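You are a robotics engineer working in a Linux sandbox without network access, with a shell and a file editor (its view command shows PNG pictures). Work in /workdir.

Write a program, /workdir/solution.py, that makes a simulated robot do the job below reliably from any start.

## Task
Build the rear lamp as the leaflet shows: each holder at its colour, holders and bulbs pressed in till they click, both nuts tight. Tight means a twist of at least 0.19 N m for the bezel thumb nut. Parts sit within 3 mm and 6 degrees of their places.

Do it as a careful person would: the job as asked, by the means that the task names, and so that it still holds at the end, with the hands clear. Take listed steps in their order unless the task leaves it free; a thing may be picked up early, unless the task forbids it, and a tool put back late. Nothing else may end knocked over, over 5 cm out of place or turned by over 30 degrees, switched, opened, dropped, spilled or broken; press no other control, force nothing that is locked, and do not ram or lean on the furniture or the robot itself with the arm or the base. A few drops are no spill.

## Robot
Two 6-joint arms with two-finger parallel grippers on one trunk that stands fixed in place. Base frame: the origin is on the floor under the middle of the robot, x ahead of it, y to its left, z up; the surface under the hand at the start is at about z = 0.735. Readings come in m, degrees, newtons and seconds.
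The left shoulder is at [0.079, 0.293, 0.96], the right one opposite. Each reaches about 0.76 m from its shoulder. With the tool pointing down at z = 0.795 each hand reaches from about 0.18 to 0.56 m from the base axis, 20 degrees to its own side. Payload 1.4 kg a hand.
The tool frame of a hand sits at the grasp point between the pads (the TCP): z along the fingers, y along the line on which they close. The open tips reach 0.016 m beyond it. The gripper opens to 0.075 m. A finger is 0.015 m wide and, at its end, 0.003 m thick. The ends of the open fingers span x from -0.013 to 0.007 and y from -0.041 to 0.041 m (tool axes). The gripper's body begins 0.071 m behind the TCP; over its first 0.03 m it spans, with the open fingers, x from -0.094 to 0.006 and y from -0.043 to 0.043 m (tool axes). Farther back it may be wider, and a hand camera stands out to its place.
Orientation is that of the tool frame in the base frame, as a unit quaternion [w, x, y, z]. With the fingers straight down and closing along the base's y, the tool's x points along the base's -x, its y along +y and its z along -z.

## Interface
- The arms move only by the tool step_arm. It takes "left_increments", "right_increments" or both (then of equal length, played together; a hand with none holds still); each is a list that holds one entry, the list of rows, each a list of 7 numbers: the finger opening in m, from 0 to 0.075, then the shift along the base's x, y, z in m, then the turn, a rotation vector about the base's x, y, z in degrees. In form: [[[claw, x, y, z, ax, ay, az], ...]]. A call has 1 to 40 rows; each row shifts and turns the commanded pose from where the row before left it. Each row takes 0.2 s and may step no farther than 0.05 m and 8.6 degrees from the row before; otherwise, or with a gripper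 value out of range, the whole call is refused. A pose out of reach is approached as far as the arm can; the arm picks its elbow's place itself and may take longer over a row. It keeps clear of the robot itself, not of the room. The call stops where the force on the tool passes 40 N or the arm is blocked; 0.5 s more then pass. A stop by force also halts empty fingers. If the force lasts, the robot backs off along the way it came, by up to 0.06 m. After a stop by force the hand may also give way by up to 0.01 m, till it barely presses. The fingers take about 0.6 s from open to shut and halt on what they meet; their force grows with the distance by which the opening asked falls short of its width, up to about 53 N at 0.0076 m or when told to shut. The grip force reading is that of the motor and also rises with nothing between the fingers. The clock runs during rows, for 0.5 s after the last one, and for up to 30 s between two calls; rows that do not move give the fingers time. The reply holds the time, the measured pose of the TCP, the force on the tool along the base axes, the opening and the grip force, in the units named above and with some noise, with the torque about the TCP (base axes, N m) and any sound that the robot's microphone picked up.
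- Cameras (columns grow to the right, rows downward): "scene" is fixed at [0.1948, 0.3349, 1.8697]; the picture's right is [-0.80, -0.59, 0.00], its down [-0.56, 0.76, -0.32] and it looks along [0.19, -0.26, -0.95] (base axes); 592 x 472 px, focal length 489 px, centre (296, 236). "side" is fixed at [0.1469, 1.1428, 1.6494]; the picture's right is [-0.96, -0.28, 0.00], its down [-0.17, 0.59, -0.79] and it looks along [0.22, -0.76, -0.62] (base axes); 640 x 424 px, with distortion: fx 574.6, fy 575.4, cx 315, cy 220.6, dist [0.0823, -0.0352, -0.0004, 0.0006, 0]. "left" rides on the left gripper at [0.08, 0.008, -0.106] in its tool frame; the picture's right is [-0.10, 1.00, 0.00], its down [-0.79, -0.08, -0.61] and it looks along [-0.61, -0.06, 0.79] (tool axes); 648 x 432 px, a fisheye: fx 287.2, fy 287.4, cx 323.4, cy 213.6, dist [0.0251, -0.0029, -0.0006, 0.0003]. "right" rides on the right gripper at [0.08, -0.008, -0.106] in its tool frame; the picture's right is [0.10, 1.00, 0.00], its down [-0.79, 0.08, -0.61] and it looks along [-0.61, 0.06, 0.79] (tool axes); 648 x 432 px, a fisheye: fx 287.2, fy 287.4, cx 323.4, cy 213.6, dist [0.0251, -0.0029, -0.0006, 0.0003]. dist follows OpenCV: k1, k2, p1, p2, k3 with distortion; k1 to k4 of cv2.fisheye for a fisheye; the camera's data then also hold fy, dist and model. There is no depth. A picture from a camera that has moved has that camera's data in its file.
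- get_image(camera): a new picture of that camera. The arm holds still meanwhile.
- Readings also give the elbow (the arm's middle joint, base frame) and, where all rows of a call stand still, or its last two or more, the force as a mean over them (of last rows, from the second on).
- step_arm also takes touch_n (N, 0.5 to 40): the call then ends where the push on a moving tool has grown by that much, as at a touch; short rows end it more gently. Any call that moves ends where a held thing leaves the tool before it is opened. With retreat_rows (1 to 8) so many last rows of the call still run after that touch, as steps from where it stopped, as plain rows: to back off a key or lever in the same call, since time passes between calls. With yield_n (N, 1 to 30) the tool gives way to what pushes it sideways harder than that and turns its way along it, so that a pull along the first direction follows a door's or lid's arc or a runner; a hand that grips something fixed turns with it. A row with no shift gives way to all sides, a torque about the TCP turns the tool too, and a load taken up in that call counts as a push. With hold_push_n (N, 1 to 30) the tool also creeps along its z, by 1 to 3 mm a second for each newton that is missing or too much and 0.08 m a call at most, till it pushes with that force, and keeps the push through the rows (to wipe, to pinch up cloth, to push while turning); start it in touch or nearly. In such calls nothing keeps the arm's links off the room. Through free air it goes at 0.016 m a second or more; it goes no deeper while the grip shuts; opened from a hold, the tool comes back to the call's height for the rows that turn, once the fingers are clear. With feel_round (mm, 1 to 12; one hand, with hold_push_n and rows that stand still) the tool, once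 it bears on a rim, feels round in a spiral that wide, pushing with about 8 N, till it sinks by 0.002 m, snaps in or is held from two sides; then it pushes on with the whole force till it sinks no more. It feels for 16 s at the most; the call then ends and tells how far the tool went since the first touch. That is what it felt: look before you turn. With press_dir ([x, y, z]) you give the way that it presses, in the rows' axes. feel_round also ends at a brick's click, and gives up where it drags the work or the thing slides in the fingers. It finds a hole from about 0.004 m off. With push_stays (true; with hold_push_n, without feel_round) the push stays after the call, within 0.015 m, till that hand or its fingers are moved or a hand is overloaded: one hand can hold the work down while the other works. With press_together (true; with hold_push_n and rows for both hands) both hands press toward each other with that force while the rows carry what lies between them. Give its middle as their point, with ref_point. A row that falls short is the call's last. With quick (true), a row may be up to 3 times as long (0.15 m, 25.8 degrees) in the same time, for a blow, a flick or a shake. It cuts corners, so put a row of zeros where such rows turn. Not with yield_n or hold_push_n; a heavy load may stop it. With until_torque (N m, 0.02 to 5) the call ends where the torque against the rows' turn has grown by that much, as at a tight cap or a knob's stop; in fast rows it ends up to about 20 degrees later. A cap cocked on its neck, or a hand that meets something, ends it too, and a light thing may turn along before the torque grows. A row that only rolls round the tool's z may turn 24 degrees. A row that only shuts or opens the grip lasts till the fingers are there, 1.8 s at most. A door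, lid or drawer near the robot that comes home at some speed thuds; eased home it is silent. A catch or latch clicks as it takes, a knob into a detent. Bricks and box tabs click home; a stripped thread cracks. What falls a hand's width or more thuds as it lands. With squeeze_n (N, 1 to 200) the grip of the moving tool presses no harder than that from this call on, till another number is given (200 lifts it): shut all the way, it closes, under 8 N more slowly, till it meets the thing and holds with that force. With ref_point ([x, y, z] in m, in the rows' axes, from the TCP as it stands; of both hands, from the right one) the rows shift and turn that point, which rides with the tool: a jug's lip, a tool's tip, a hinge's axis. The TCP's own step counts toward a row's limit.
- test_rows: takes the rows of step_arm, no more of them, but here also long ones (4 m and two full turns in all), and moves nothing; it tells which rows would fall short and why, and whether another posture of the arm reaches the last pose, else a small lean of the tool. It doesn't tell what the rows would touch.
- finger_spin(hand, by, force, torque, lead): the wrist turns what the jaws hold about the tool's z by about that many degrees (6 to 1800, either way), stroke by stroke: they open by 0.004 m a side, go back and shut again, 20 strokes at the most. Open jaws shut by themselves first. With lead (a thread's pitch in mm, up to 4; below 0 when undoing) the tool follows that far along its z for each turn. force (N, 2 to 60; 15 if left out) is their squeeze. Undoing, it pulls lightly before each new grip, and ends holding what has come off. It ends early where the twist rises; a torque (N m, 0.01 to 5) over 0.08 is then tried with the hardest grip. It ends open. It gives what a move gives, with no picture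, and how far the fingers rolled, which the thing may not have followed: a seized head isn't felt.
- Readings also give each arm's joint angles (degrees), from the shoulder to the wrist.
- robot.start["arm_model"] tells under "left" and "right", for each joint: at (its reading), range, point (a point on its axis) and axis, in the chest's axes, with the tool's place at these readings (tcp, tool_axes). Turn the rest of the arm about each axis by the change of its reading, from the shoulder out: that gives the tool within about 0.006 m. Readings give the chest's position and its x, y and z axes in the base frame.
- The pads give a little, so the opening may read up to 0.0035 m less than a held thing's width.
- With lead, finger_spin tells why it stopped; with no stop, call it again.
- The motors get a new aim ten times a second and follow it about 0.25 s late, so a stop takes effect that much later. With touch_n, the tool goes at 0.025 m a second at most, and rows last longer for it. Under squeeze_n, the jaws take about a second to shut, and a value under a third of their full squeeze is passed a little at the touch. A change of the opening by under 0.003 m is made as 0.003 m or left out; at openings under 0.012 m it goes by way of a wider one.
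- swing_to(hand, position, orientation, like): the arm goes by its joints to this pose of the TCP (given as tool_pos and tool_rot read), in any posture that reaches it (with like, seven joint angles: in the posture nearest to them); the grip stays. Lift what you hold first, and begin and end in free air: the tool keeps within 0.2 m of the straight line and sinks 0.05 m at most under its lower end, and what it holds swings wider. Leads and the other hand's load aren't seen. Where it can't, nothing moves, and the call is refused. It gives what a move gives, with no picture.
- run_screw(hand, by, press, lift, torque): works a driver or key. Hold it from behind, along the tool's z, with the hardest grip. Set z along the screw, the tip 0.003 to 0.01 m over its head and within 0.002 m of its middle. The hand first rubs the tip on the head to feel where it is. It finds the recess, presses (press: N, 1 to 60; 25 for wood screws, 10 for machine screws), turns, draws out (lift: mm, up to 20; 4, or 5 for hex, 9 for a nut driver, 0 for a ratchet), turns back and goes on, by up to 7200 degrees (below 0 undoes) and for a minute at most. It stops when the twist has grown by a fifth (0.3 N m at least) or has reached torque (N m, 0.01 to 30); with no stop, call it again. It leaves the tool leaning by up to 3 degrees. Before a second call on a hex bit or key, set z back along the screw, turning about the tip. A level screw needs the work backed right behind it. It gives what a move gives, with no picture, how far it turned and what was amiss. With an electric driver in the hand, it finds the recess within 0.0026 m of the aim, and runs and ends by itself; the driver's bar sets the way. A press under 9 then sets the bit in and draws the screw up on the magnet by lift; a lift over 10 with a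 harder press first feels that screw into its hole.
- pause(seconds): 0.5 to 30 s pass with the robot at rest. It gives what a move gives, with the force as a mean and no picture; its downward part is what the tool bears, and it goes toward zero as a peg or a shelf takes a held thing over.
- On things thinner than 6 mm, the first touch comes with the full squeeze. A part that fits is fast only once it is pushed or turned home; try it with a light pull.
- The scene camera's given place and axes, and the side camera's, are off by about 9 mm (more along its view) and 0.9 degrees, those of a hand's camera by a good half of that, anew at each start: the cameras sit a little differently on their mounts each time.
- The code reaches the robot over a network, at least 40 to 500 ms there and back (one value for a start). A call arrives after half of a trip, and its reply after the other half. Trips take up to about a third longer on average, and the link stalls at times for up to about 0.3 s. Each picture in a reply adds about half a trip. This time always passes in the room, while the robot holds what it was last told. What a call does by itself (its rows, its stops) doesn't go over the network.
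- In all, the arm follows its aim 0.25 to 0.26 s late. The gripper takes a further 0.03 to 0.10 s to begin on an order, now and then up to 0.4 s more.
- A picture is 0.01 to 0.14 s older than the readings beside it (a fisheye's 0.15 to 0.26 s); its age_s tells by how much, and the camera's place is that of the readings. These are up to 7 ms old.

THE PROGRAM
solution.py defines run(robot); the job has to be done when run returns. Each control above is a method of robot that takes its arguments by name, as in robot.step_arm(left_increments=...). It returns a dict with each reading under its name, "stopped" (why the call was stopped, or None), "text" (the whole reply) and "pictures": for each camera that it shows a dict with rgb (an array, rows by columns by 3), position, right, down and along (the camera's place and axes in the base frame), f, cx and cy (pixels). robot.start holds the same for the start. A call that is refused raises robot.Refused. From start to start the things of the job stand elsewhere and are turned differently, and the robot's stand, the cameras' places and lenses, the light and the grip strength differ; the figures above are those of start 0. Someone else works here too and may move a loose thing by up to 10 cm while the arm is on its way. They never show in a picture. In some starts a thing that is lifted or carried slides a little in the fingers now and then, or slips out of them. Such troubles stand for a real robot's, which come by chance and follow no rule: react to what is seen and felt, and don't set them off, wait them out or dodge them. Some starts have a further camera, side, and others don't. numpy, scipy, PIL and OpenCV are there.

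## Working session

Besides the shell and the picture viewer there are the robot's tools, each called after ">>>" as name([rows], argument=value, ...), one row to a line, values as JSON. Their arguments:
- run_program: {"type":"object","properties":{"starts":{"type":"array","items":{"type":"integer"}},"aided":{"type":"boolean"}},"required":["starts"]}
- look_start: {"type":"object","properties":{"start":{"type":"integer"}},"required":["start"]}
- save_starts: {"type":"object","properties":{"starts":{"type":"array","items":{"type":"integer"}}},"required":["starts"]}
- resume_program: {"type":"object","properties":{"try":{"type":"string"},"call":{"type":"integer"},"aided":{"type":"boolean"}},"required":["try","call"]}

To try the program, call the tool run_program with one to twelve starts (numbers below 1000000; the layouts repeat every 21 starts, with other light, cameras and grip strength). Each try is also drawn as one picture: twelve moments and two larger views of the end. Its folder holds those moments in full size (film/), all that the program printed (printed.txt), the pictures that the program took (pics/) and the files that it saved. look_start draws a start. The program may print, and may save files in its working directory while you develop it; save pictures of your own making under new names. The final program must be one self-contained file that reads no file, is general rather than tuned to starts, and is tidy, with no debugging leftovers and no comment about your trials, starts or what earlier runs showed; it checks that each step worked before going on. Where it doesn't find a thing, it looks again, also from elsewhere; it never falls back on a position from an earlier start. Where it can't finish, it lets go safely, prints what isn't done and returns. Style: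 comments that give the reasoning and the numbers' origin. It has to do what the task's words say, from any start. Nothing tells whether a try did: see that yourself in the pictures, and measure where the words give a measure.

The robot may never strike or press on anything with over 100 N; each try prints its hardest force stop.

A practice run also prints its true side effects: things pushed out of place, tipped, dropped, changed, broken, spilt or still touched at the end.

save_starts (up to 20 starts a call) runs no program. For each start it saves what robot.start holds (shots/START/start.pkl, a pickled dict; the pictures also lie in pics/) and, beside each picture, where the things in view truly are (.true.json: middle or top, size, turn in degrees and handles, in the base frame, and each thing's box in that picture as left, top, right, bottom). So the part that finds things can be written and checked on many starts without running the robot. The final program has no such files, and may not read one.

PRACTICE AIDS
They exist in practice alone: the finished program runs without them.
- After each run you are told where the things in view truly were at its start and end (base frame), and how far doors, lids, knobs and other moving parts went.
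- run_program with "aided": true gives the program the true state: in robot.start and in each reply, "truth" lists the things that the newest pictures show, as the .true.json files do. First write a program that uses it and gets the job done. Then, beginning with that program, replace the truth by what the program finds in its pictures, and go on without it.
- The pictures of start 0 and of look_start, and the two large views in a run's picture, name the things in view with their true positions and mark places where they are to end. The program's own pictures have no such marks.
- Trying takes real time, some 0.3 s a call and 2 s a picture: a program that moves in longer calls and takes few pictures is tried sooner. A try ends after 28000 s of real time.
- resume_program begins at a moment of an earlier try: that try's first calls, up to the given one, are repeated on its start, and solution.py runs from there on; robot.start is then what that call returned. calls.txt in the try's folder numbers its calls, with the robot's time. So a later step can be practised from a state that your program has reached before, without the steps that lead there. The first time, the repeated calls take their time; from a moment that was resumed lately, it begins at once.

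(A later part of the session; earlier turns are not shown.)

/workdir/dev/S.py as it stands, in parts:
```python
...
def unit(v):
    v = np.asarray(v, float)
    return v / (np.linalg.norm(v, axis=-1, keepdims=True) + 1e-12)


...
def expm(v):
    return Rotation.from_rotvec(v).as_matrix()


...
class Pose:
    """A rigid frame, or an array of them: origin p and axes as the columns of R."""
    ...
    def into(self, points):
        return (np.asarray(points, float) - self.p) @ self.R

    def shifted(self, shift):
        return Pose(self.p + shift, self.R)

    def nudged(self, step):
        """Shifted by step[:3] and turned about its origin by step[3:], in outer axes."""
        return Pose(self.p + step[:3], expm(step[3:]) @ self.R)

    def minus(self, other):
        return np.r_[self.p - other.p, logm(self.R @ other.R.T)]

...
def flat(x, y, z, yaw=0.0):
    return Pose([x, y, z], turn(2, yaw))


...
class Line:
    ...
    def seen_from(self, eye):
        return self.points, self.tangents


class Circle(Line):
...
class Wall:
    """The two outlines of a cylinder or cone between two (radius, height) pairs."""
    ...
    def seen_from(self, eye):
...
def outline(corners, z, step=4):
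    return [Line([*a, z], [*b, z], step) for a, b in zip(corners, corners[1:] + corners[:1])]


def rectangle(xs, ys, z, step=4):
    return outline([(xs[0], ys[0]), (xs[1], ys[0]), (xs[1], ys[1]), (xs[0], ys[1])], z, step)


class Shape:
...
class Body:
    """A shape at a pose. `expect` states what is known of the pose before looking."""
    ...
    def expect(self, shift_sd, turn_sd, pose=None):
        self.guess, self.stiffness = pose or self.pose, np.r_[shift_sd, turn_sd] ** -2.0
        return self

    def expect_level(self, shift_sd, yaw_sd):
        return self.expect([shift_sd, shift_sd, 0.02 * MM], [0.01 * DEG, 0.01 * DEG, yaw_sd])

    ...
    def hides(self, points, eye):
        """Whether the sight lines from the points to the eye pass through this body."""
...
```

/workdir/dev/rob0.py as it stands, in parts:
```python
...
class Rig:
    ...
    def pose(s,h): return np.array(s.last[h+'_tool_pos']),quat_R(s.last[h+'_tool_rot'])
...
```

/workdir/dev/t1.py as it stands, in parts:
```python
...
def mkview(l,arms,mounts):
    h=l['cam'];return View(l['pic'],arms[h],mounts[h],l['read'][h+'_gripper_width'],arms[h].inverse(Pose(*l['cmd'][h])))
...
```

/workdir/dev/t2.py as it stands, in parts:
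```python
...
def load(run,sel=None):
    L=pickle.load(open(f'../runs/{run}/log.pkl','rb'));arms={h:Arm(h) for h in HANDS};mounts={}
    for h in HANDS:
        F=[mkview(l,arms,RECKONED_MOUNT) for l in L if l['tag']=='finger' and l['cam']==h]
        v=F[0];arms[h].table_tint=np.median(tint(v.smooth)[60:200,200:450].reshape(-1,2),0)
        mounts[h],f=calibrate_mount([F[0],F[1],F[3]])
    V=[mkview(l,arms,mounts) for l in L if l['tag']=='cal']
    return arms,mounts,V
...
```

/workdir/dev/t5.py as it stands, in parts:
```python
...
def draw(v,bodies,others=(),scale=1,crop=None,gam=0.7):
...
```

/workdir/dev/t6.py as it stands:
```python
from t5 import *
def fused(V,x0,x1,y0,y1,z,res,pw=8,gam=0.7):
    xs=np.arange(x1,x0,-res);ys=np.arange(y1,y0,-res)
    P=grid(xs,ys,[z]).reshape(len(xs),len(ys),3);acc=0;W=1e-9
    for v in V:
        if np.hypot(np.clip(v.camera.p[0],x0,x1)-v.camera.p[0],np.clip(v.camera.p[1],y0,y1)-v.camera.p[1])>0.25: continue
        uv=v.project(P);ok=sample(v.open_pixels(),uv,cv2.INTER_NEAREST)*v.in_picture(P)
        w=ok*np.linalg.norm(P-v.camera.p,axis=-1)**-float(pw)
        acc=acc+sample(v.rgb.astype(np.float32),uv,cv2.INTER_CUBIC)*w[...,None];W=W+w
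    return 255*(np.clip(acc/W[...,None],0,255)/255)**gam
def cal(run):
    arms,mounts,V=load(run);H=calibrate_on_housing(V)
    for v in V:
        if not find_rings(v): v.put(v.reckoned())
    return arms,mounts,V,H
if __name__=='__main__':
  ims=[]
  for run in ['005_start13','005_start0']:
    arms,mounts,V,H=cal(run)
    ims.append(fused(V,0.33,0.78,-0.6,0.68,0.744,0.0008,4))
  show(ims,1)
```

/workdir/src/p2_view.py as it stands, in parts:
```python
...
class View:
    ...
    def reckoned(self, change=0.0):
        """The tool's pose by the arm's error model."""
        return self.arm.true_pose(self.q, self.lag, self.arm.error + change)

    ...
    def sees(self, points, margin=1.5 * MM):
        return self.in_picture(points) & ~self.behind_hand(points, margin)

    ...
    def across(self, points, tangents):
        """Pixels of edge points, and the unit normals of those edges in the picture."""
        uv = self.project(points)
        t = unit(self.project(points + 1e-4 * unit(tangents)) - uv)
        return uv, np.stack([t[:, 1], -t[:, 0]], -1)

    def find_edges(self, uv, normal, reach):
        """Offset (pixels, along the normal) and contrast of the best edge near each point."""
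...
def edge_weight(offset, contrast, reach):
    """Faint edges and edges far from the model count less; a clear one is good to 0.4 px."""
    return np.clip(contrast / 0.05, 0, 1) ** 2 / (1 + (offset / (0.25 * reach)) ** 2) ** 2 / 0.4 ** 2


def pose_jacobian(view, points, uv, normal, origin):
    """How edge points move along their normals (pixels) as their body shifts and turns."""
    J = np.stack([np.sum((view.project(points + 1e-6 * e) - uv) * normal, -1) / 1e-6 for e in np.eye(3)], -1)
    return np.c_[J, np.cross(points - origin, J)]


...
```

View /workdir/tmp/m.png

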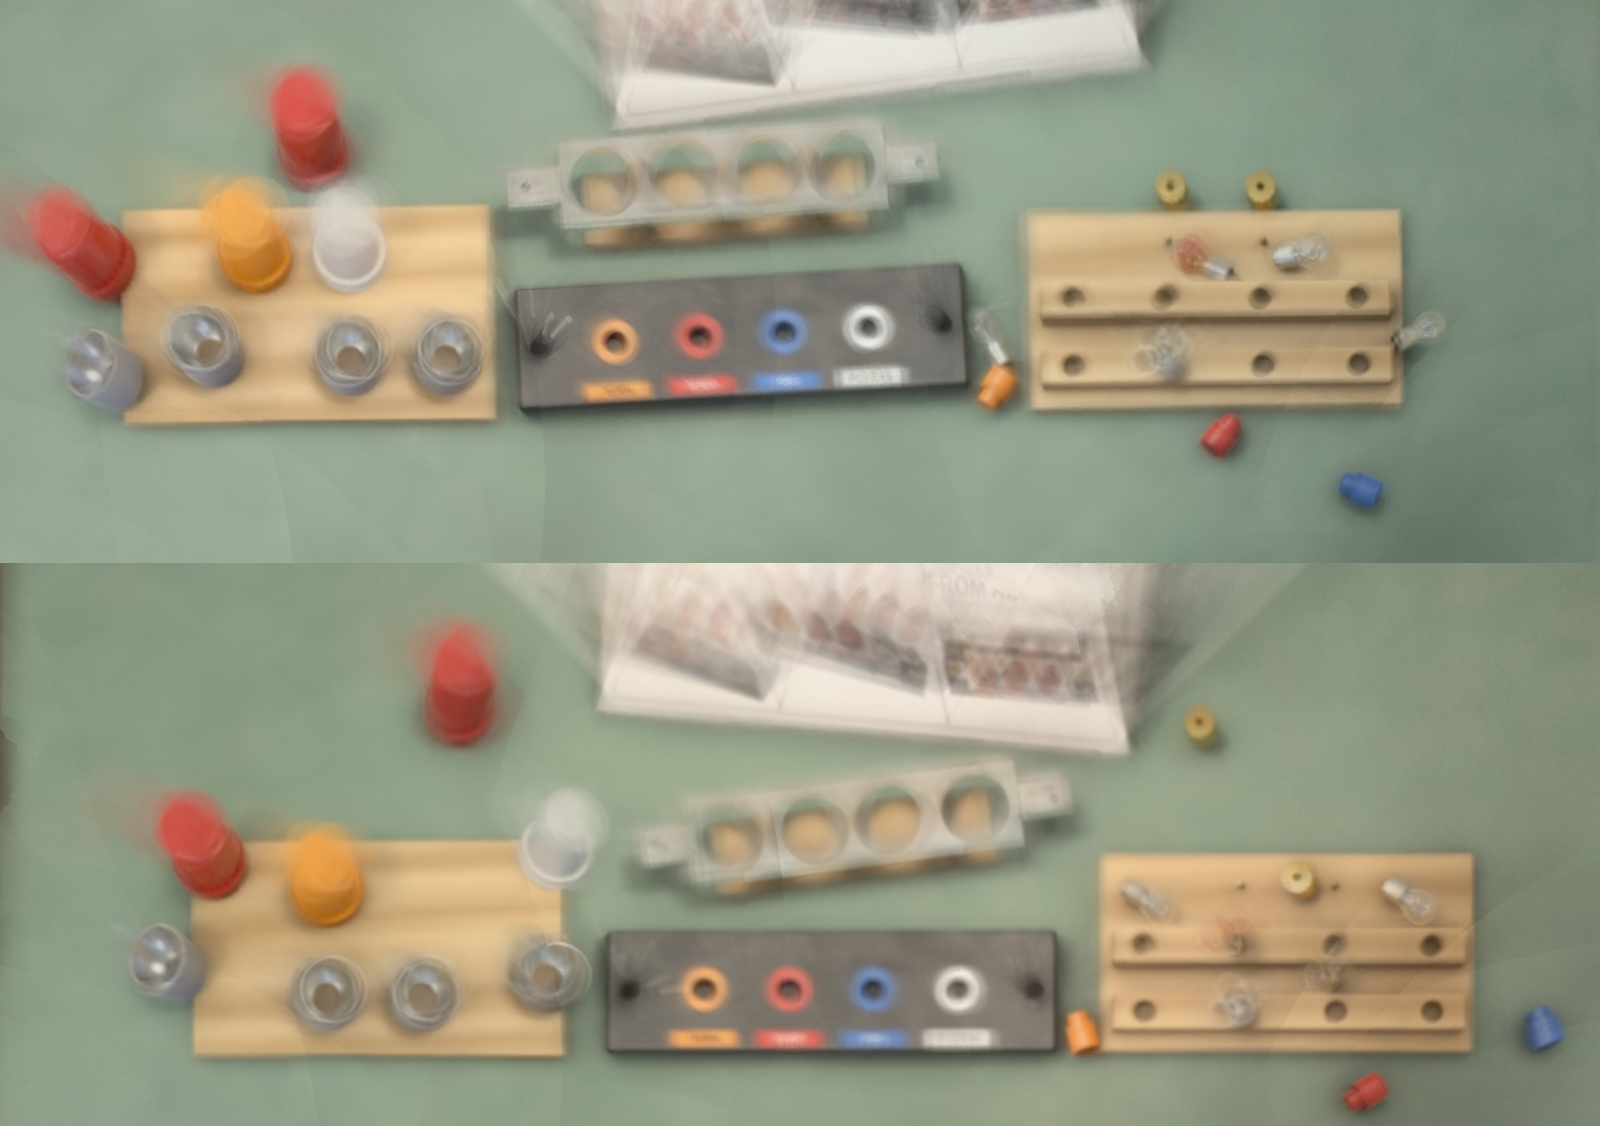

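```bash
cd /workdir/dev; cat > dims.py <<'EOF'
from t6 import *
def measure_dims(make,par,items,free=None,reaches=(3,2,2,1.5,1.5),arms=(),sd=3.0,view_sd=VIEW_SD,others=()):
    """make(par)->dict name->Shape; items: list of (name, body, views)."""
    keys=list(free or par);par=dict(par);p0=dict(par)
    views=list({id(v):v for _,_,vs in items for v in vs}.values());bodies=[b for _,b,_ in items]
    slot={id(x):slice(6*i,6*i+6) for i,x in enumerate([*views,*bodies])};n=6*len(slot);k=15
    slot.update({id(a):slice(n+k*i,n+k*i+k) for i,a in enumerate(arms)});n+=k*len(arms);ps=slice(n,n+len(keys));n+=len(keys)
    for reach in reaches:
        S0=make(par);S1=[make({**par,q:par[q]+1e-4}) for q in keys]
        for name,b_,_ in items: b_.shape=S0[name]
        H,b=np.zeros((n,n)),np.zeros(n)
        pri=[(x,x.stiffness,x.guess.minus(x.pose)) for x in bodies]+[(a,Arm.ERROR_SD**-2.,Arm.ERROR_MEAN-a.error) for a in arms]
        for x,st,off in pri: H[slot[id(x)],slot[id(x)]],b[slot[id(x)]]=np.diag(st),st*off
        H[ps,ps]=np.eye(len(keys))/sd**2;b[ps]=[(p0[q]-par[q])/sd**2 for q in keys]
        for view in views:
            A,model=np.zeros((6,n)),view.reckoned();A[:,slot[id(view)]]=np.eye(6)
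            if view.arm in arms: A[:,slot[id(view.arm)]]=np.transpose([model.minus(view.reckoned(d)) for d in 1e-6*np.eye(k)])/1e-6
            A,off=A/view_sd[:,None],model.minus(view.tool)/view_sd;tr=1/(1+off@off/40);H,b=H+tr*A.T@A,b+tr*A.T@off
        stat={}
        for name,body,vs in items:
          for view in vs:
            eye=body.pose.into(view.camera.p);l,t,num=body.shape.seen_from(eye);P=body.pose.out(l)
            keep=view.sees(P)&(np.linalg.norm(P-view.camera.p,axis=1)<0.33)
            for o in [x for _,x,vv in items if view in vv]+list(others):
                if keep.any() and (o is body or not o.shape.see_through): keep[keep]=~o.hides(P[keep],view.camera.p)
            if keep.sum()<4: continue
            D=[]
            for s in S1:
                l1=s[name].seen_from(eye)[0];D.append((l1-l)[keep]@body.pose.R.T/1e-4 if l1.shape==l.shape else 0*l[keep])
            P,t,num=P[keep],t[keep],num[keep];uv,nr=view.across(P,t@body.pose.R.T);off,con=view.find_edges(uv,nr,reach);w=edge_weight(off,con,reach)
            J=pose_jacobian(view,P,uv,nr,body.pose.p)
            J=np.c_[J,-J[:,:3],-np.cross(P-view.tool.p,J[:,:3]),np.transpose([(J[:,:3]*d).sum(1) for d in D]),off]
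            sums=(num==np.unique(num)[:,None])*w;sh=sums@J;M=J.T@(J*w[:,None])-sh.T@(sh/(sums.sum(1)+EDGE_BIAS**-2)[:,None])
            wh=np.r_[slot[id(body)],slot[id(view)],ps];H[np.ix_(wh,wh)]+=M[:-1,:-1];b[wh]+=M[:-1,-1]
            for e in np.unique(num): stat.setdefault((name,e),[]).append(np.c_[off,con][num==e])
        ch=np.linalg.solve(H,b)
        for v in views: v.put(v.tool.nudged(ch[slot[id(v)]]))
        for x in bodies: x.pose=x.pose.nudged(ch[slot[id(x)]])
        for a in arms: a.error=a.error+ch[slot[id(a)]]
        for q,d in zip(keys,ch[ps]): par[q]+=d
    e=np.sqrt(np.diag(np.linalg.inv(H))[ps])
    print('  '.join('%s=%.2f(%.2f)'%(q,par[q],s) for q,s in zip(keys,e)))
    S0=make(par)
    for name,b_,_ in items: b_.shape=S0[name]
    return par,{k_:np.concatenate(v) for k_,v in stat.items()}
def furniture(p):
    so=np.array([-1.5,-.5,.5,1.5])*p['pitch'];st=(-p['stud'],p['stud']);D=p['deck']
    H=Shape([Box((-p['hx'],p['hx']),(p['hy0'],p['hy1']),(0,D))]+[Rod(r,(D,t),x) for x in st for r,t in((p['postr'],p['post']),(p['studr'],p['tip']))],
      rectangle((-p['hx'],p['hx']),(p['hy0'],p['hy1']),D,6)+[Circle(r,z,x) for x in so for r,z in((p['ringo'],p['ringz']),(p['ringi'],p['ringz']))]
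      +[l for x in so for l in rectangle((x-p['lw'],x+p['lw']),(p['l0'],p['l1']),p['labz'])]
      +[Wall((r,a),(r,t),x) for x in st for r,a,t in((p['postr'],D,p['post']),(p['studr'],p['post'],p['tip']))]
      +[Circle(p['postr'],z,x) for x in st for z in (D,p['post'])]+[Circle(p['studr'],p['tip'],x) for x in st]+rectangle((-p['fx'],p['fx']),(-p['fy'],p['fy']),0,6),holes=[Rod(p['ringi'],(3,30),x) for x in so])
    B=Shape([Box((-p['bx'],p['bx']),(-p['by'],p['by']),(0,9))],rectangle((-p['bx'],p['bx']),(-p['by'],p['by']),9,6))
    hs=np.array([-1.5,-.5,.5,1.5])*p['rp'];rows=((p['r0'],p['z0'],p['hr0']),(p['r1'],p['z1'],p['hr1']))
    R=Shape([Box((-p['rx'],p['rx']),(-p['ry'],p['ry']),(0,9))]+[Box((-p['rl'],p['rl']),(y-p['rw'],y+p['rw']),(9,z)) for y,z,_ in rows],
       rectangle((-p['rx'],p['rx']),(-p['ry'],p['ry']),9,6)+[l for y,z,_ in rows for l in rectangle((-p['rl'],p['rl']),(y-p['rw'],y+p['rw']),z,6)]+[Circle(r,z,x,y) for x in hs for y,z,r in rows],
       holes=[Rod(r,(9,30),x,y) for x in hs for y,z,r in rows])
    X,Y,T,W,Z=p['zx'],p['zy'],p['zt'],p['zw'],5
    Zz=Shape([Box((-X,X),(-Y,Y),(0,Z)),Box((-T,T),(-W,W),(0,Z))],outline([(-X,-Y),(X,-Y),(X,-W),(T,-W),(T,W),(X,W),(X,Y),(-X,Y),(-X,W),(-T,W),(-T,-W),(-X,-W)],Z,5)+[Circle(p['zr'],Z,x) for x in so]+[Circle(p['zs'],Z,x) for x in st],holes=[Rod(p['zr'],(-3,9),x) for x in so])
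    return dict(H=H,B=B,R=R,Z=Zz)
PAR=dict(pitch=68,stud=162,deck=15,hx=179,hy0=-47,hy1=47,postr=9,post=45,studr=3,tip=72,ringo=17,ringi=9,ringz=15,lw=26,l0=-44.5,l1=-32,labz=15,fx=180,fy=48,bx=148,by=85,rx=148,ry=78,rp=76,r0=-48,r1=4,z0=19,z1=19,hr0=8.5,hr1=8.5,rl=140,rw=14,zx=130,zy=33,zt=176,zw=13,zr=26.5,zs=4)
PAR={k:v+1e-3 for k,v in PAR.items()}
if __name__=='__main__':
  ims=[]
  for run,px in [('005_start13',dict(B=(308,313,-89.3),R=(1215,309,-89.8),Z=(722,180,-85.8))),('005_start0',dict(B=(378,948-563,-90),R=(1287,952-563,-90),Z=(855,825-563,-82.2)))]:
    arms,mounts,V,H=cal(run);S=furniture(PAR)
    B={k:Body(S[k],flat(0.78-y*.0008,0.68-x*.0008,TABLE,a*DEG)).expect_level(0.01,0.1) for k,(x,y,a) in px.items()}
    z=B['Z'];z.pose=z.pose.shifted([-0.012,0,0.024]);z.expect([.01,.01,.005],[.005,.005,.1])
    fit(V,[H,B['B'],B['R']],reaches=(6,4,3),arms=list(arms.values()));fit(V,[z],reaches=(6,4,3),view_sd=VIEW_SD*0.01) if 0 else None
    fit(V,[H,*B.values()],reaches=(6,4,3),arms=list(arms.values()))
    par,st=measure_dims(furniture,PAR,[('H',H,V)]+[(k,b,V) for k,b in B.items()],arms=list(arms.values()),reaches=(3,3,2,2,2,1.5,1.5))
    for h in HANDS: print(h,arms[h].error/sc)
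    print([(k,b.pose.p*1000) for k,b in B.items()],H.pose.p*1000,'res',(np.array([v.tool.minus(v.reckoned()) for v in V])/s6).std(0))
    pickle.dump(({h:arms[h].error for h in HANDS},mounts,{k:b.pose for k,b in {**B,'H':H}.items()},par),open(f'../tmp/cal2_{run}.pkl','wb'))
    ims+=[draw(V[i],[H,*B.values()]) for i in (10,41)]
  show(ims,2)
EOF
time python3 dims.py
```

```text
pitch=68.36(0.13)  stud=162.82(0.29)  deck=16.28(0.30)  hx=179.26(0.34)  hy0=-46.58(0.13)  hy1=47.96(0.17)  postr=9.04(0.06)  post=45.72(0.29)  studr=3.02(0.07)  tip=74.11(0.34)  ringo=16.90(0.07)  ringi=9.47(0.06)  ringz=17.08(0.28)  lw=25.96(0.07)  l0=-45.24(0.10)  l1=-33.35(0.09)  labz=17.81(0.28)  fx=181.01(0.37)  fy=47.73(0.17)  bx=149.58(0.83)  by=86.28(0.33)  rx=149.17(0.30)  ry=78.70(0.25)  rp=75.94(0.15)  r0=-50.82(0.25)  r1=1.21(0.25)  z0=19.26(0.22)  z1=21.68(0.28)  hr0=9.05(0.06)  hr1=8.82(0.07)  rl=139.67(0.28)  rw=13.65(0.05)  zx=130.61(1.02)  zy=32.87(0.17)  zt=176.47(0.37)  zw=13.91(0.16)  zr=26.45(0.13)  zs=3.72(0.16)
left [-0.06  0.93  0.14  0.85  2.88 -0.41  1.4  -1.39  3.23 -0.21 -0.6   0.04  0.06  0.36  0.37]
right [ 0.48  0.47  0.55 -3.28  1.2   2.69 -6.21  0.07  5.67 -0.05 -0.78  0.05  0.08  0.2   0.46]
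[('B', array([529.41, 438.24, 735.  ])), ('R', array([ 535.01, -294.15,  735.  ])), ('Z', array([629.15, 101.15, 754.49]))] [507.73  86.82 735.  ] res [0.46 0.46 0.34 0.07 0.08 0.08]
pitch=68.30(0.10)  stud=162.65(0.24)  deck=18.40(0.22)  hx=179.15(0.27)  hy0=-46.42(0.10)  hy1=48.07(0.12)  postr=9.04(0.04)  post=48.27(0.23)  studr=2.98(0.05)  tip=75.90(0.26)  ringo=16.88(0.05)  ringi=9.42(0.05)  ringz=19.04(0.21)  lw=25.95(0.05)  l0=-45.21(0.08)  l1=-33.20(0.07)  labz=19.57(0.22)  fx=179.90(0.30)  fy=46.99(0.14)  bx=149.26(0.51)  by=86.53(0.26)  rx=149.30(0.26)  ry=79.12(0.17)  rp=76.06(0.13)  r0=-51.28(0.16)  r1=0.81(0.14)  z0=19.28(0.19)  z1=21.90(0.22)  hr0=9.00(0.05)  hr1=8.92(0.06)  rl=139.81(0.24)  rw=13.73(0.05)  zx=133.36(0.45)  zy=32.83(0.12)  zt=176.41(0.34)  zw=13.86(0.14)  zr=26.50(0.09)  zs=3.78(0.16)
left [ 0.62  0.18  0.17  2.98 -2.03 -0.34 -0.7   2.23 -0.47  0.05 -0.58  0.06  0.04  0.43  0.23]
right [-0.59  0.71 -0.12  2.63  2.09 -0.28 -2.96 -3.77 -1.42  0.17 -0.85  0.04  0.02  0.34  0.32]
[('B', array([472.77, 379.95, 735.  ])), ('R', array([ 468.97, -351.42,  735.  ])), ('Z', array([563.96,  -2.42, 756.61]))] [434.77  14.5  735.  ] res [0.47 0.57 0.41 0.07 0.07 0.08]
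real	0m56.886s
user	1m20.159s
sys	0m1.410s
```

View /workdir/tmp/m.png

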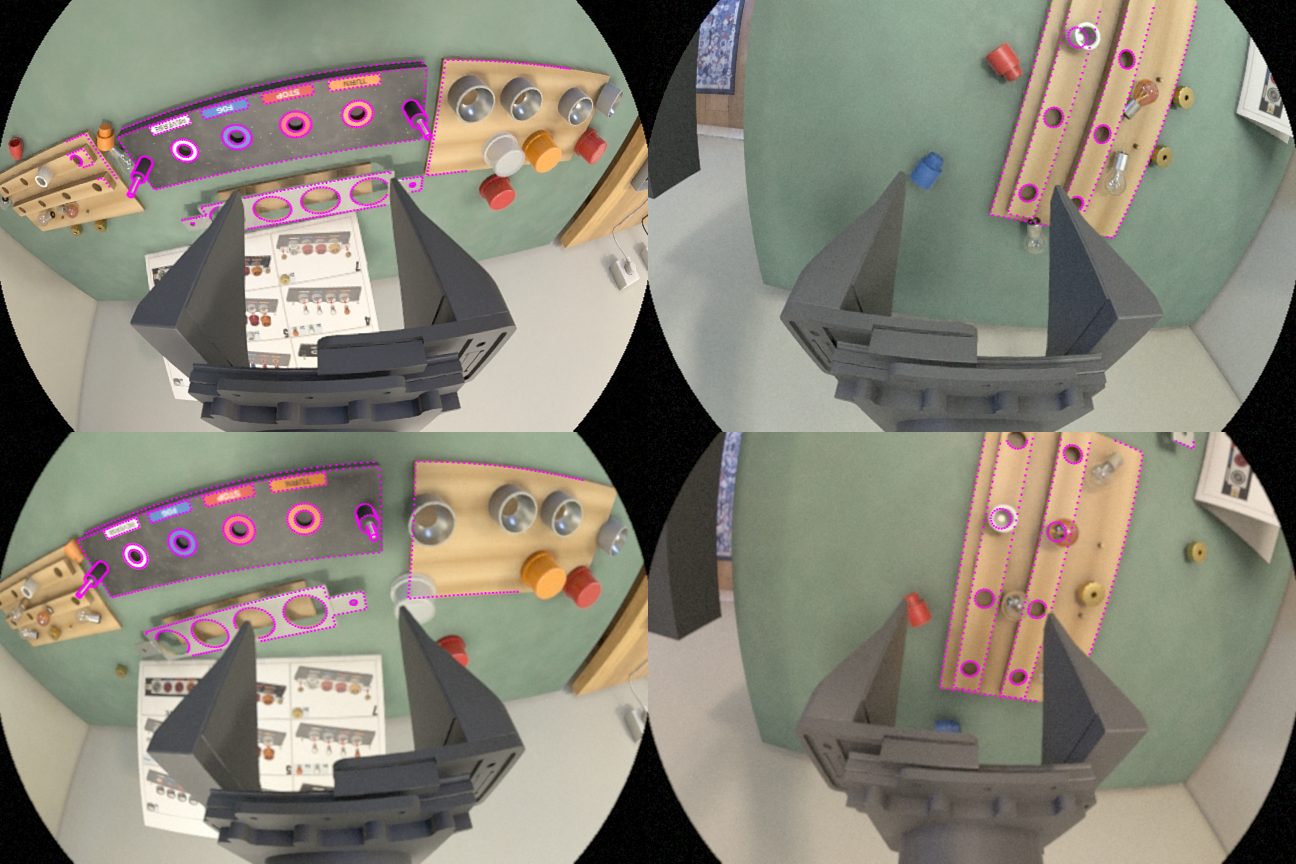

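```bash
cd /workdir/dev; cat > t7.py <<'EOF'
from dims import *
def close(run='006_start13',calrun='005_start13'):
    err,mounts,poses,par=pickle.load(open(f'../tmp/cal2_{calrun}.pkl','rb'));arms={h:Arm(h) for h in HANDS}
    for h in HANDS: arms[h].error=err[h]
    arms['left'].table_tint=np.array([-0.13,-0.2]);arms['right'].table_tint=np.array([-0.18,-0.17])
    L=pickle.load(open(f'../runs/{run}/log.pkl','rb'));V=[mkview(l,arms,mounts) for l in L]
    return arms,V,poses,par,L
def crop(v,p,half=40,scale=5,gam=0.6,bodies=()):
    return draw(v,list(bodies),scale=scale,crop=(p,half),gam=gam)
def best(V,p,n=2,r=0.02):
    c=[v for v in V if v.sees(p+r*np.r_[np.eye(3),-np.eye(3)]).all()]
    return sorted(c,key=lambda v:np.linalg.norm(v.camera.p-p))[:n]
if __name__=='__main__':
    arms,V,poses,par,L=close();ims=[]
    for k,p in [('H',[-.17,-.04,.015]),('H',[.17,-.04,.015]),('H',[-.162,0,.045]),('H',[.034,-.02,.015]),('B',[.14,-.08,.009]),('R',[-.135,-.065,.015]),('Z',[-.15,0,0.005]),('Z',[-.07,-.03,-0.005])]:
        p=poses[k].out(p)
        ims+=[crop(v,p,50,4) for v in best(V,p,2)]
    show(ims,4)
EOF
python3 t7.py
```

```text
(no output)
```

View /workdir/tmp/m.png

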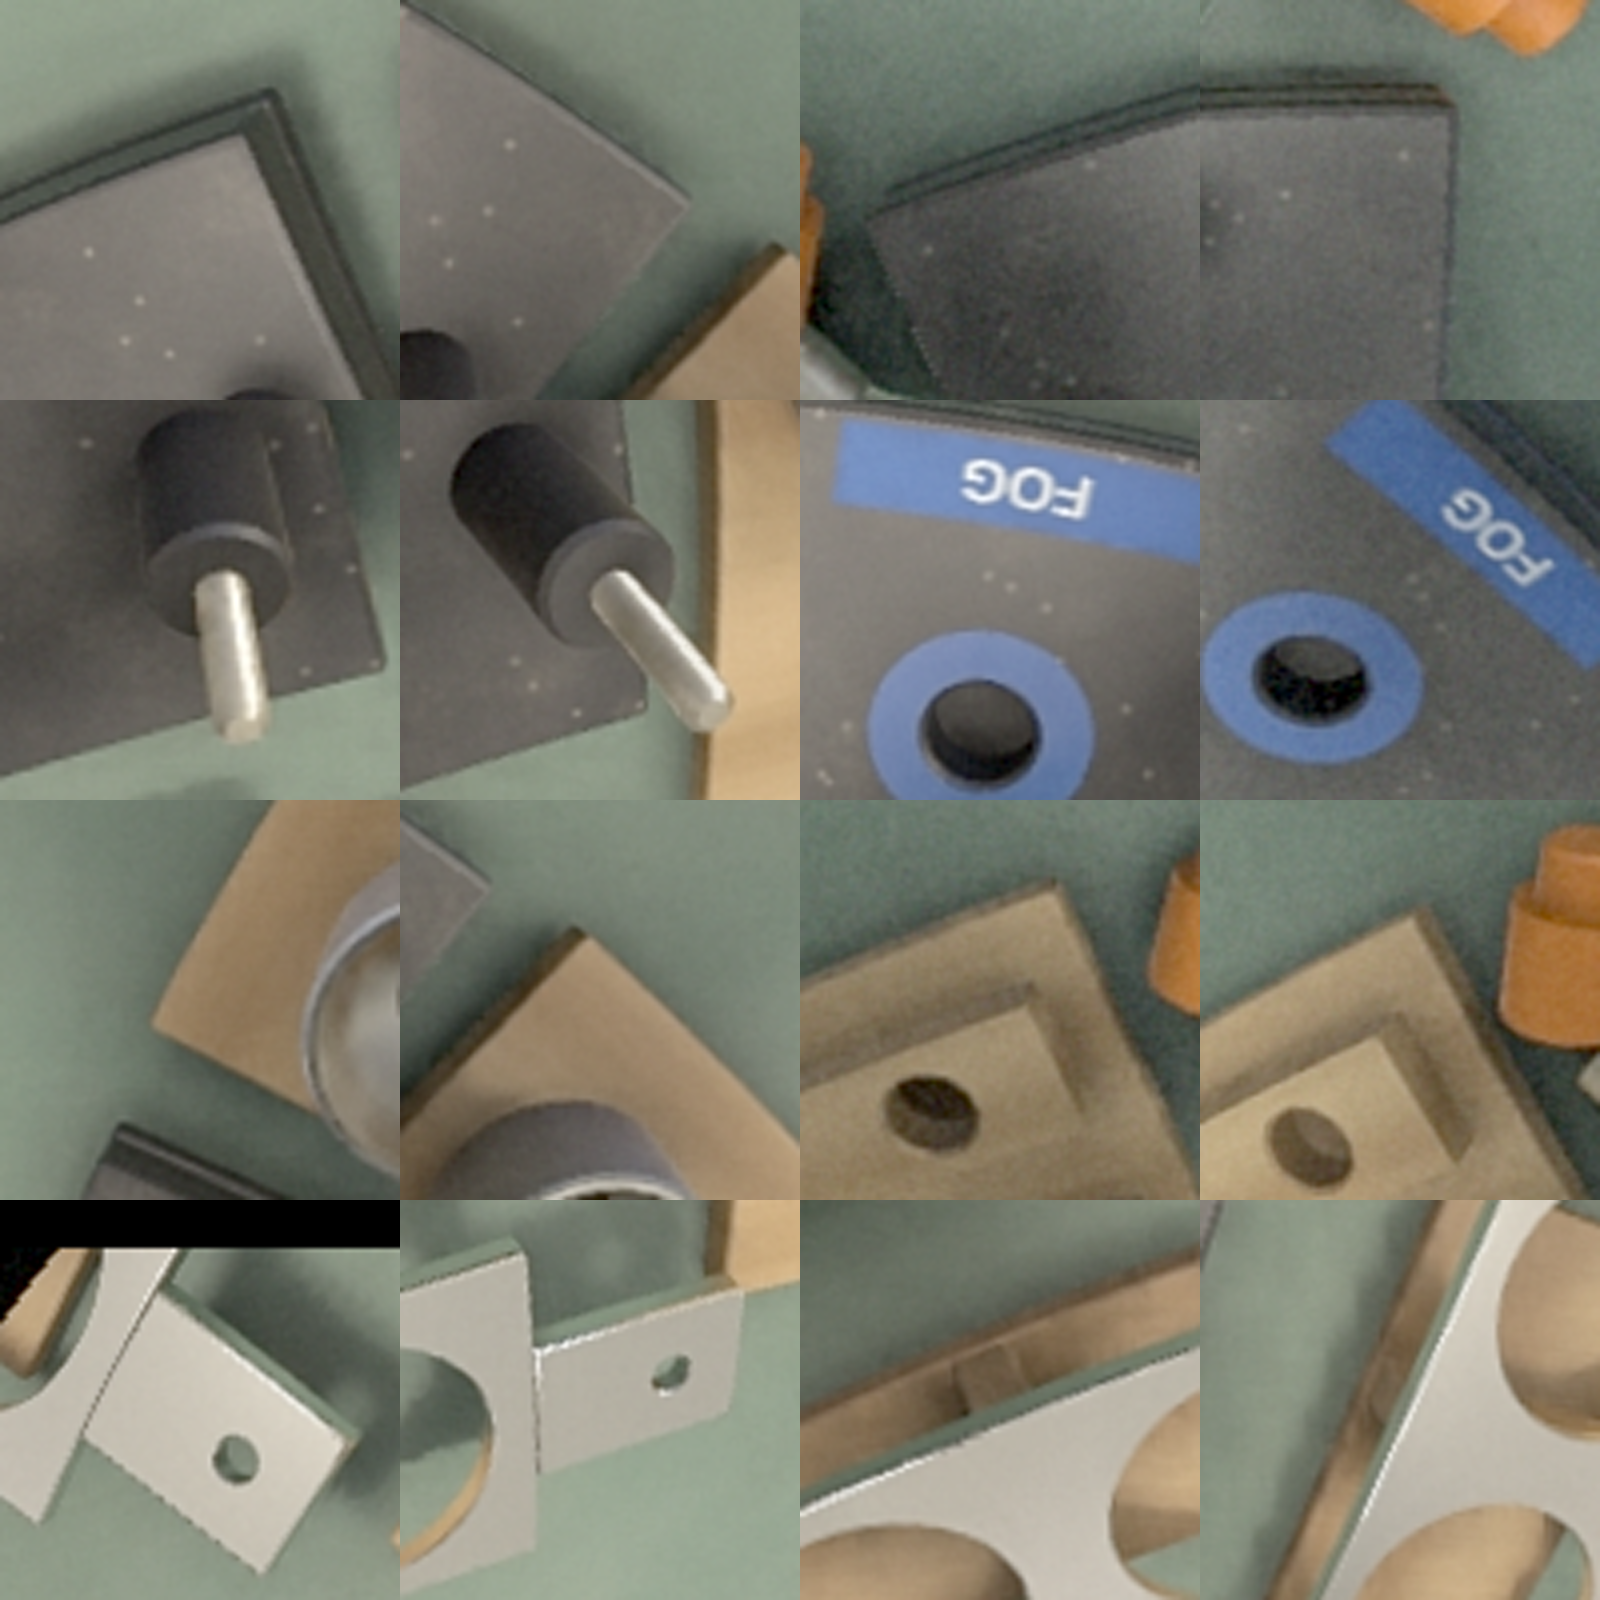

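```bash
cd /workdir/dev; python3 - <<'EOF'
s=open('dims.py').read()
s=s.replace("n=6*len(slot);k=15","n=6*len(slot);k=len(Arm.ERROR_SD)")
s=s.replace("def furniture(p):","""class Bev:
    def __init__(s,a,b,z,c,step=6):
        a,b=np.array(a,float),np.array(b,float);t=unit(b-a);s.n=np.array([t[1],-t[0],0]);s.a=np.r_[a,z]*MM
        s.far=Line([*a,z-c],[*b,z-c],step);s.near=Line([*(a-c*s.n[:2]),z],[*(b-c*s.n[:2]),z],step)
    def seen_from(s,eye): return (s.near if (eye-s.a)@s.n>0 else s.far).seen_from(eye)
def bevrect(x,y,z,c):
    C=[(-x,-y),(x,-y),(x,y),(-x,y)];return [Bev(a,b,z,c) for a,b in zip(C,C[1:]+C[:1])]
def furniture(p):""")
s=s.replace("[Box((-p['hx'],p['hx']),(p['hy0'],p['hy1']),(0,D))]","[Box((-p['hx'],p['hx']),(-p['hy1'],p['hy1']),(0,D-p['ch']))]")
s=s.replace("rectangle((-p['hx'],p['hx']),(p['hy0'],p['hy1']),D,6)+","bevrect(p['hx'],p['hy1'],D,p['ch'])+").replace("hy0=-47,","ch=1.2,")
s=s.replace("+[Circle(p['postr'],z,x) for x in st for z in (D,p['post'])]+[Circle(p['studr'],p['tip'],x) for x in st]+rectangle((-p['fx'],p['fx']),(-p['fy'],p['fy']),0,6)","+[Circle(p['postr'],D,x) for x in st]+[Circle(p['postr']-1,p['post'],x) for x in st]+[Circle(p['studr'],p['tip']-1,x) for x in st]").replace("fx=180,fy=48,","")
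s=s.replace("if __name__=='__main__':\n  ims=[]","""def extend():
    global sc
    Arm.ERROR_MEAN=np.r_[Arm.ERROR_MEAN,np.zeros(6)];Arm.ERROR_SD=np.r_[Arm.ERROR_SD,[2*MM]*3,[0.7*DEG]*3];old=Arm.true_pose
    def tp(self,q,lag=0.,error=None):
        e=self.error if error is None else error
        return old(self,q,lag,e)@Pose(e[15:18],expm(e[18:21]))
    Arm.true_pose=tp;sc=np.r_[sc,[MM]*3,[DEG]*3]
if __name__=='__main__':
  ims=[]
  if len(sys.argv)>1: extend()""")
s=s.replace("    pickle.dump(({h","    if len(sys.argv)==1: pickle.dump(({h")
open('dims.py','w').write(s)
EOF
export OMP_NUM_THREADS=1 OPENBLAS_NUM_THREADS=1; (python3 dims.py > ../tmp/o1 & python3 dims.py x > ../tmp/o2; wait); cat ../tmp/o1; echo; cat ../tmp/o2; python3 -c "
import pickle
for s in (13,0):
  import json
  for t in json.load(open(f'/workdir/shots/{s}/pics/000_scene.true.json'))['things']:
    if 'lamp' in t['name']: print(t)
" 2>&1 | tail -5
```

```text
pitch=68.20(0.13)  stud=162.48(0.30)  deck=18.65(0.34)  hx=181.08(0.38)  ch=2.22(0.20)  hy1=48.83(0.17)  postr=8.95(0.06)  post=48.32(0.34)  studr=2.91(0.07)  tip=75.94(0.38)  ringo=16.86(0.07)  ringi=9.45(0.06)  ringz=19.22(0.33)  lw=25.90(0.07)  l0=-45.12(0.10)  l1=-33.27(0.09)  labz=19.98(0.33)  bx=147.49(0.85)  by=86.65(0.34)  rx=149.49(0.29)  ry=78.97(0.23)  rp=76.05(0.15)  r0=-51.30(0.23)  r1=0.81(0.23)  z0=19.87(0.22)  z1=22.31(0.27)  hr0=9.07(0.06)  hr1=8.84(0.07)  rl=139.86(0.28)  rw=13.67(0.05)  zx=130.48(0.99)  zy=32.74(0.17)  zt=176.03(0.38)  zw=13.87(0.16)  zr=26.39(0.12)  zs=3.73(0.16)
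left [-0.05  0.68  0.22  1.06  2.88 -0.37  1.95 -1.68  4.43 -0.2  -0.6   0.05  0.06  0.25  0.34]
right [ 0.53  0.37  0.59 -3.27  1.18  2.69 -6.44  0.58  6.56 -0.01 -0.72  0.05  0.07  0.19  0.43]
[('B', array([529.64, 436.18, 735.  ])), ('R', array([ 535.45, -293.15,  735.  ])), ('Z', array([627.99, 101.84, 756.63]))] [506.92  87.41 735.  ] res [0.47 0.42 0.33 0.05 0.08 0.09]
pitch=68.24(0.10)  stud=162.52(0.24)  deck=19.90(0.21)  hx=181.14(0.29)  ch=2.03(0.12)  hy1=48.66(0.12)  postr=9.08(0.04)  post=48.94(0.23)  studr=2.72(0.06)  tip=75.02(0.28)  ringo=16.87(0.05)  ringi=9.41(0.05)  ringz=19.99(0.20)  lw=25.92(0.05)  l0=-45.18(0.08)  l1=-33.18(0.07)  labz=20.55(0.21)  bx=149.44(0.49)  by=87.06(0.26)  rx=149.60(0.26)  ry=79.35(0.17)  rp=76.12(0.13)  r0=-51.64(0.15)  r1=0.48(0.13)  z0=19.95(0.18)  z1=22.65(0.20)  hr0=9.01(0.05)  hr1=8.91(0.06)  rl=139.93(0.24)  rw=13.74(0.05)  zx=133.27(0.45)  zy=32.80(0.12)  zt=176.16(0.34)  zw=13.81(0.14)  zr=26.46(0.09)  zs=3.78(0.16)
left [ 0.64  0.24  0.13  3.01 -2.05 -0.35 -0.74  1.9   0.66  0.1  -0.57  0.05  0.05  0.42  0.21]
right [-0.6   0.75 -0.11  2.54  2.14 -0.25 -3.31 -3.81 -0.26  0.15 -0.88  0.04  0.03  0.29  0.29]
[('B', array([473.42, 380.37, 735.  ])), ('R', array([ 469.29, -351.33,  735.  ])), ('Z', array([563.61,  -2.36, 757.61]))] [434.53  14.52 735.  ] res [0.45 0.56 0.38 0.06 0.07 0.09]

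pitch=67.94(0.16)  stud=161.86(0.37)  deck=18.65(0.33)  hx=180.39(0.45)  ch=2.21(0.19)  hy1=48.66(0.18)  postr=8.92(0.06)  post=48.25(0.33)  studr=2.83(0.07)  tip=75.25(0.38)  ringo=16.80(0.07)  ringi=9.40(0.06)  ringz=19.23(0.32)  lw=25.80(0.08)  l0=-44.94(0.12)  l1=-33.13(0.10)  labz=19.97(0.32)  bx=149.19(0.97)  by=86.32(0.35)  rx=148.93(0.37)  ry=78.64(0.25)  rp=75.76(0.19)  r0=-51.08(0.24)  r1=0.81(0.23)  z0=19.81(0.21)  z1=22.23(0.27)  hr0=9.03(0.06)  hr1=8.81(0.07)  rl=139.34(0.35)  rw=13.61(0.06)  zx=130.12(0.98)  zy=32.61(0.17)  zt=175.35(0.45)  zw=13.81(0.16)  zr=26.29(0.13)  zs=3.72(0.16)
left [-0.02  0.16  0.18  1.36  2.83 -0.35  2.51 -2.65  1.7  -0.23 -0.67  0.07  0.08  0.27  0.41 -0.95 -0.16  0.75 -0.04  0.07  0.06]
right [ 0.4  -0.04  0.74 -3.08  1.41  2.44 -5.44  1.26  5.62 -0.08 -0.73  0.08  0.06  0.23  0.43 -0.84  0.47  0.55  0.23 -0.01 -0.34]
[('B', array([528.95, 436.41, 735.  ])), ('R', array([ 534.78, -292.26,  735.  ])), ('Z', array([626.95, 101.19, 756.65]))] [506.33  86.81 735.  ] res [0.46 0.38 0.26 0.06 0.06 0.07]
pitch=68.03(0.13)  stud=162.01(0.31)  deck=19.85(0.21)  hx=180.57(0.36)  ch=2.01(0.12)  hy1=48.51(0.13)  postr=9.04(0.04)  post=48.77(0.23)  studr=2.72(0.06)  tip=74.72(0.29)  ringo=16.82(0.05)  ringi=9.37(0.05)  ringz=19.97(0.20)  lw=25.84(0.07)  l0=-45.03(0.10)  l1=-33.07(0.08)  labz=20.51(0.21)  bx=149.05(0.50)  by=86.74(0.28)  rx=149.12(0.32)  ry=79.09(0.20)  rp=75.88(0.16)  r0=-51.47(0.17)  r1=0.48(0.13)  z0=19.91(0.18)  z1=22.57(0.20)  hr0=8.98(0.05)  hr1=8.89(0.06)  rl=139.47(0.31)  rw=13.69(0.05)  zx=132.87(0.41)  zy=32.69(0.12)  zt=175.59(0.40)  zw=13.79(0.13)  zr=26.38(0.10)  zs=3.77(0.16)
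left [ 0.64 -0.16  0.18  3.22 -2.1  -0.3  -0.31  1.32 -1.75  0.07 -0.58  0.07  0.05  0.42  0.25 -0.7  -0.06 -0.06 -0.08 -0.05  0.04]
right [-0.65  0.37  0.12  2.57  2.25 -0.21 -2.54 -3.27 -2.36  0.17 -0.91  0.07  0.03  0.24  0.24 -0.58  0.7  -0.82  0.19  0.05 -0.04]
[('B', array([472.74, 379.25, 735.  ])), ('R', array([ 468.9 , -350.18,  735.  ])), ('Z', array([562.8 ,  -2.31, 757.58]))] [434.13  14.48 735.  ] res [0.44 0.54 0.35 0.06 0.07 0.08]
{'name': 'rear lamp housing', 'centre': [0.511, 0.08, 0.771], 'size': [0.36, 0.096, 0.072], 'yaw': -88.0, 'tilt': 0, 'foot_top_z': [0.735, 0.807], 'box': [234, 175, 334, 203]}
{'name': 'lamp bezel', 'centre': [0.631, 0.093, 0.761], 'size': [0.352, 0.066, 0.005], 'yaw': -87.0, 'tilt': 0, 'foot_top_z': [0.759, 0.764], 'box': [238, 152, 330, 168]}
{'name': 'rear lamp housing', 'centre': [0.45, 0.015, 0.771], 'size': [0.36, 0.096, 0.072], 'yaw': -90.0, 'tilt': 0, 'foot_top_z': [0.735, 0.807], 'box': [231, 158, 350, 289]}
{'name': 'lamp bezel', 'centre': [0.578, -0.002, 0.761], 'size': [0.352, 0.066, 0.005], 'yaw': -83.0, 'tilt': 0, 'foot_top_z': [0.759, 0.764], 'box': [210, 129, 294, 249]}
```

```bash
cd /workdir/dev; cat > t8.py <<'EOF'
from dims import *
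run=sys.argv[1]
err,mounts,poses,par=pickle.load(open(f'../tmp/cal2_{run}.pkl','rb'))
arms,mounts,V=load(run)
for h in HANDS: arms[h].error=err[h]
for v in V: v.put(v.reckoned())
if run.endswith('13'):
    L=pickle.load(open(f'../runs/006_start13/log.pkl','rb'));V+=[mkview(l,arms,mounts) for l in L]
def mk(p):
    return furniture(p)
S=mk(par);B={k:Body(S[k],poses[k]).expect([.01,.01,.005],[.03,.03,.1]) for k in 'HBRZ'}
B['H'].expect_level(.01,.1)
par['labz']=par['ringz']
def mk(p): return furniture({**p,'labz':p['ringz']})
par,st=measure_dims(mk,par,[(k,b,V) for k,b in B.items()],free=[k for k in par if k not in('labz','ringz')],arms=list(arms.values()),reaches=(3,2,2,1.5,1.5))
for h in HANDS: print(h,arms[h].error/sc)
for k,b in B.items(): print(k,b.pose.p*1000,b.pose.axis/DEG)
print('res',(np.array([v.tool.minus(v.reckoned()) for v in V])/s6).std(0))
for (k,e),a in st.items():
    if k in 'BR' and e<12 or e<4: print(k,e,len(a),np.percentile(a[:,0],[10,30,50,70,90]),np.median(a[:,1]).round(2))
EOF
export OMP_NUM_THREADS=1 OPENBLAS_NUM_THREADS=1; (python3 t8.py 005_start13 > ../tmp/o1 & python3 t8.py 005_start0 > ../tmp/o2; wait); cat ../tmp/o1; echo; head -8 ../tmp/o2
```

```text
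pitch=68.13(0.07)  stud=162.31(0.16)  deck=18.94(0.05)  hx=180.22(0.19)  ch=0.81(0.09)  hy1=48.01(0.09)  postr=8.94(0.03)  post=47.73(0.06)  studr=2.91(0.03)  tip=75.89(0.12)  ringo=16.90(0.03)  ringi=9.49(0.03)  lw=25.85(0.04)  l0=-44.89(0.05)  l1=-33.09(0.04)  bx=148.93(0.20)  by=87.66(0.12)  rx=149.72(0.16)  ry=79.44(0.11)  rp=76.11(0.08)  r0=-51.87(0.11)  r1=0.26(0.09)  z0=20.16(0.10)  z1=22.98(0.10)  hr0=9.07(0.04)  hr1=8.79(0.04)  rl=139.97(0.15)  rw=13.73(0.03)  zx=130.84(0.32)  zy=32.88(0.07)  zt=176.01(0.18)  zw=13.84(0.06)  zr=26.42(0.04)  zs=3.75(0.06)
left [ 0.02  0.65  0.03  1.27  2.88 -0.38  1.2  -2.27 -0.7  -0.07 -1.05  0.05  0.04  0.05  0.27]
right [ 0.53  0.11  0.56 -3.25  1.2   2.73 -6.41  0.88  1.71 -0.11 -1.1   0.05  0.08  0.04  0.34]
H [508.42  87.59 735.  ] [ 0.   0.  57.3]
B [532.36 437.71 733.81] [ 0.02 -0.07 57.3 ]
R [ 538.07 -292.82  734.13] [-0.13  0.09 57.3 ]
Z [629.28 101.98 757.84] [-0.22 -0.02 57.3 ]
res [0.42 0.58 0.39 0.07 0.07 0.09]
H 0 1369 [-1.37 -1.   -0.7  -0.09  0.99] 0.08
H 2 1158 [-0.3  -0.11 -0.02  0.08  0.31] 0.17
H 3 226 [-1.06 -0.75 -0.42  0.07  0.92] 0.14
H 1 269 [-1.43 -0.53 -0.16  0.32  1.  ] 0.15
B 0 722 [-0.35 -0.08  0.01  0.08  0.2 ] 0.21
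B 1 458 [-0.34 -0.13 -0.03  0.05  0.27] 0.22
B 2 865 [-0.99 -0.09  0.    0.06  0.37] 0.15
B 3 341 [-2.   -1.35 -0.36  0.06  1.08] 0.02
R 0 1127 [-0.9  -0.11 -0.01  0.07  0.26] 0.26
R 3 338 [-0.86 -0.13  0.02  0.12  0.34] 0.2
R 4 1122 [-1.03 -0.11 -0.02  0.05  0.2 ] 0.25
R 7 80 [-0.29 -0.13  0.02  0.26  0.78] 0.14
R 6 1017 [-1.25 -0.42 -0.21 -0.01  0.68] 0.06
R 1 389 [-1.21 -0.18 -0.    0.13  0.41] 0.15
R 2 843 [-1.88 -0.17  0.02  0.13  0.37] 0.18
R 8 928 [-0.96  0.09  0.18  0.26  0.43] 0.27
R 10 925 [-1.02 -0.28 -0.09  0.03  0.43] 0.08
R 11 63 [-1.54 -0.25 -0.01  0.25  0.64] 0.16
R 5 80 [-0.27 -0.13 -0.06  0.03  0.26] 0.22
R 9 78 [-1.   -0.29 -0.05  0.08  0.63] 0.14
Z 0 897 [-0.64 -0.42 -0.14  0.15  0.47] 0.3
Z 1 55 [-1.96 -0.78 -0.08  0.45  1.14] 0.01
Z 2 153 [-1.   -0.6  -0.34 -0.    0.44] 0.23
Z 3 74 [-0.45 -0.14  0.08  0.3   0.81] 0.12

pitch=68.30(0.10)  stud=162.67(0.24)  deck=19.91(0.10)  hx=181.25(0.29)  ch=1.93(0.12)  hy1=48.72(0.12)  postr=9.12(0.04)  post=48.73(0.15)  studr=2.43(0.05)  tip=73.33(0.17)  ringo=16.89(0.05)  ringi=9.42(0.05)  lw=25.94(0.06)  l0=-45.13(0.08)  l1=-33.10(0.07)  bx=149.66(0.49)  by=87.41(0.40)  rx=149.72(0.26)  ry=79.58(0.18)  rp=76.16(0.13)  r0=-51.92(0.18)  r1=0.21(0.16)  z0=20.13(0.20)  z1=23.06(0.25)  hr0=9.02(0.05)  hr1=8.93(0.06)  rl=139.99(0.25)  rw=13.76(0.05)  zx=133.54(0.39)  zy=32.89(0.12)  zt=176.27(0.35)  zw=13.87(0.14)  zr=26.48(0.09)  zs=3.79(0.16)
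left [ 0.58  0.56  0.12  2.83 -2.02 -0.3  -1.12  2.98 -0.26  0.03 -0.96  0.05  0.04  0.4   0.22]
right [-0.57  0.98 -0.21  2.57  2.12 -0.24 -2.79 -4.2  -1.39  0.28 -1.07  0.03  0.03  0.28  0.24]
H [435.82  14.95 735.  ] [ 0.  -0.  57.3]
B [475.28 381.25 734.35] [-0.11  0.07 57.3 ]
R [ 470.94 -351.11  734.09] [ 0.14 -0.12 57.3 ]
Z [564.91  -1.96 758.22] [-0.13 -0.09 57.3 ]
res [0.39 0.53 0.39 0.06 0.07 0.09]
```

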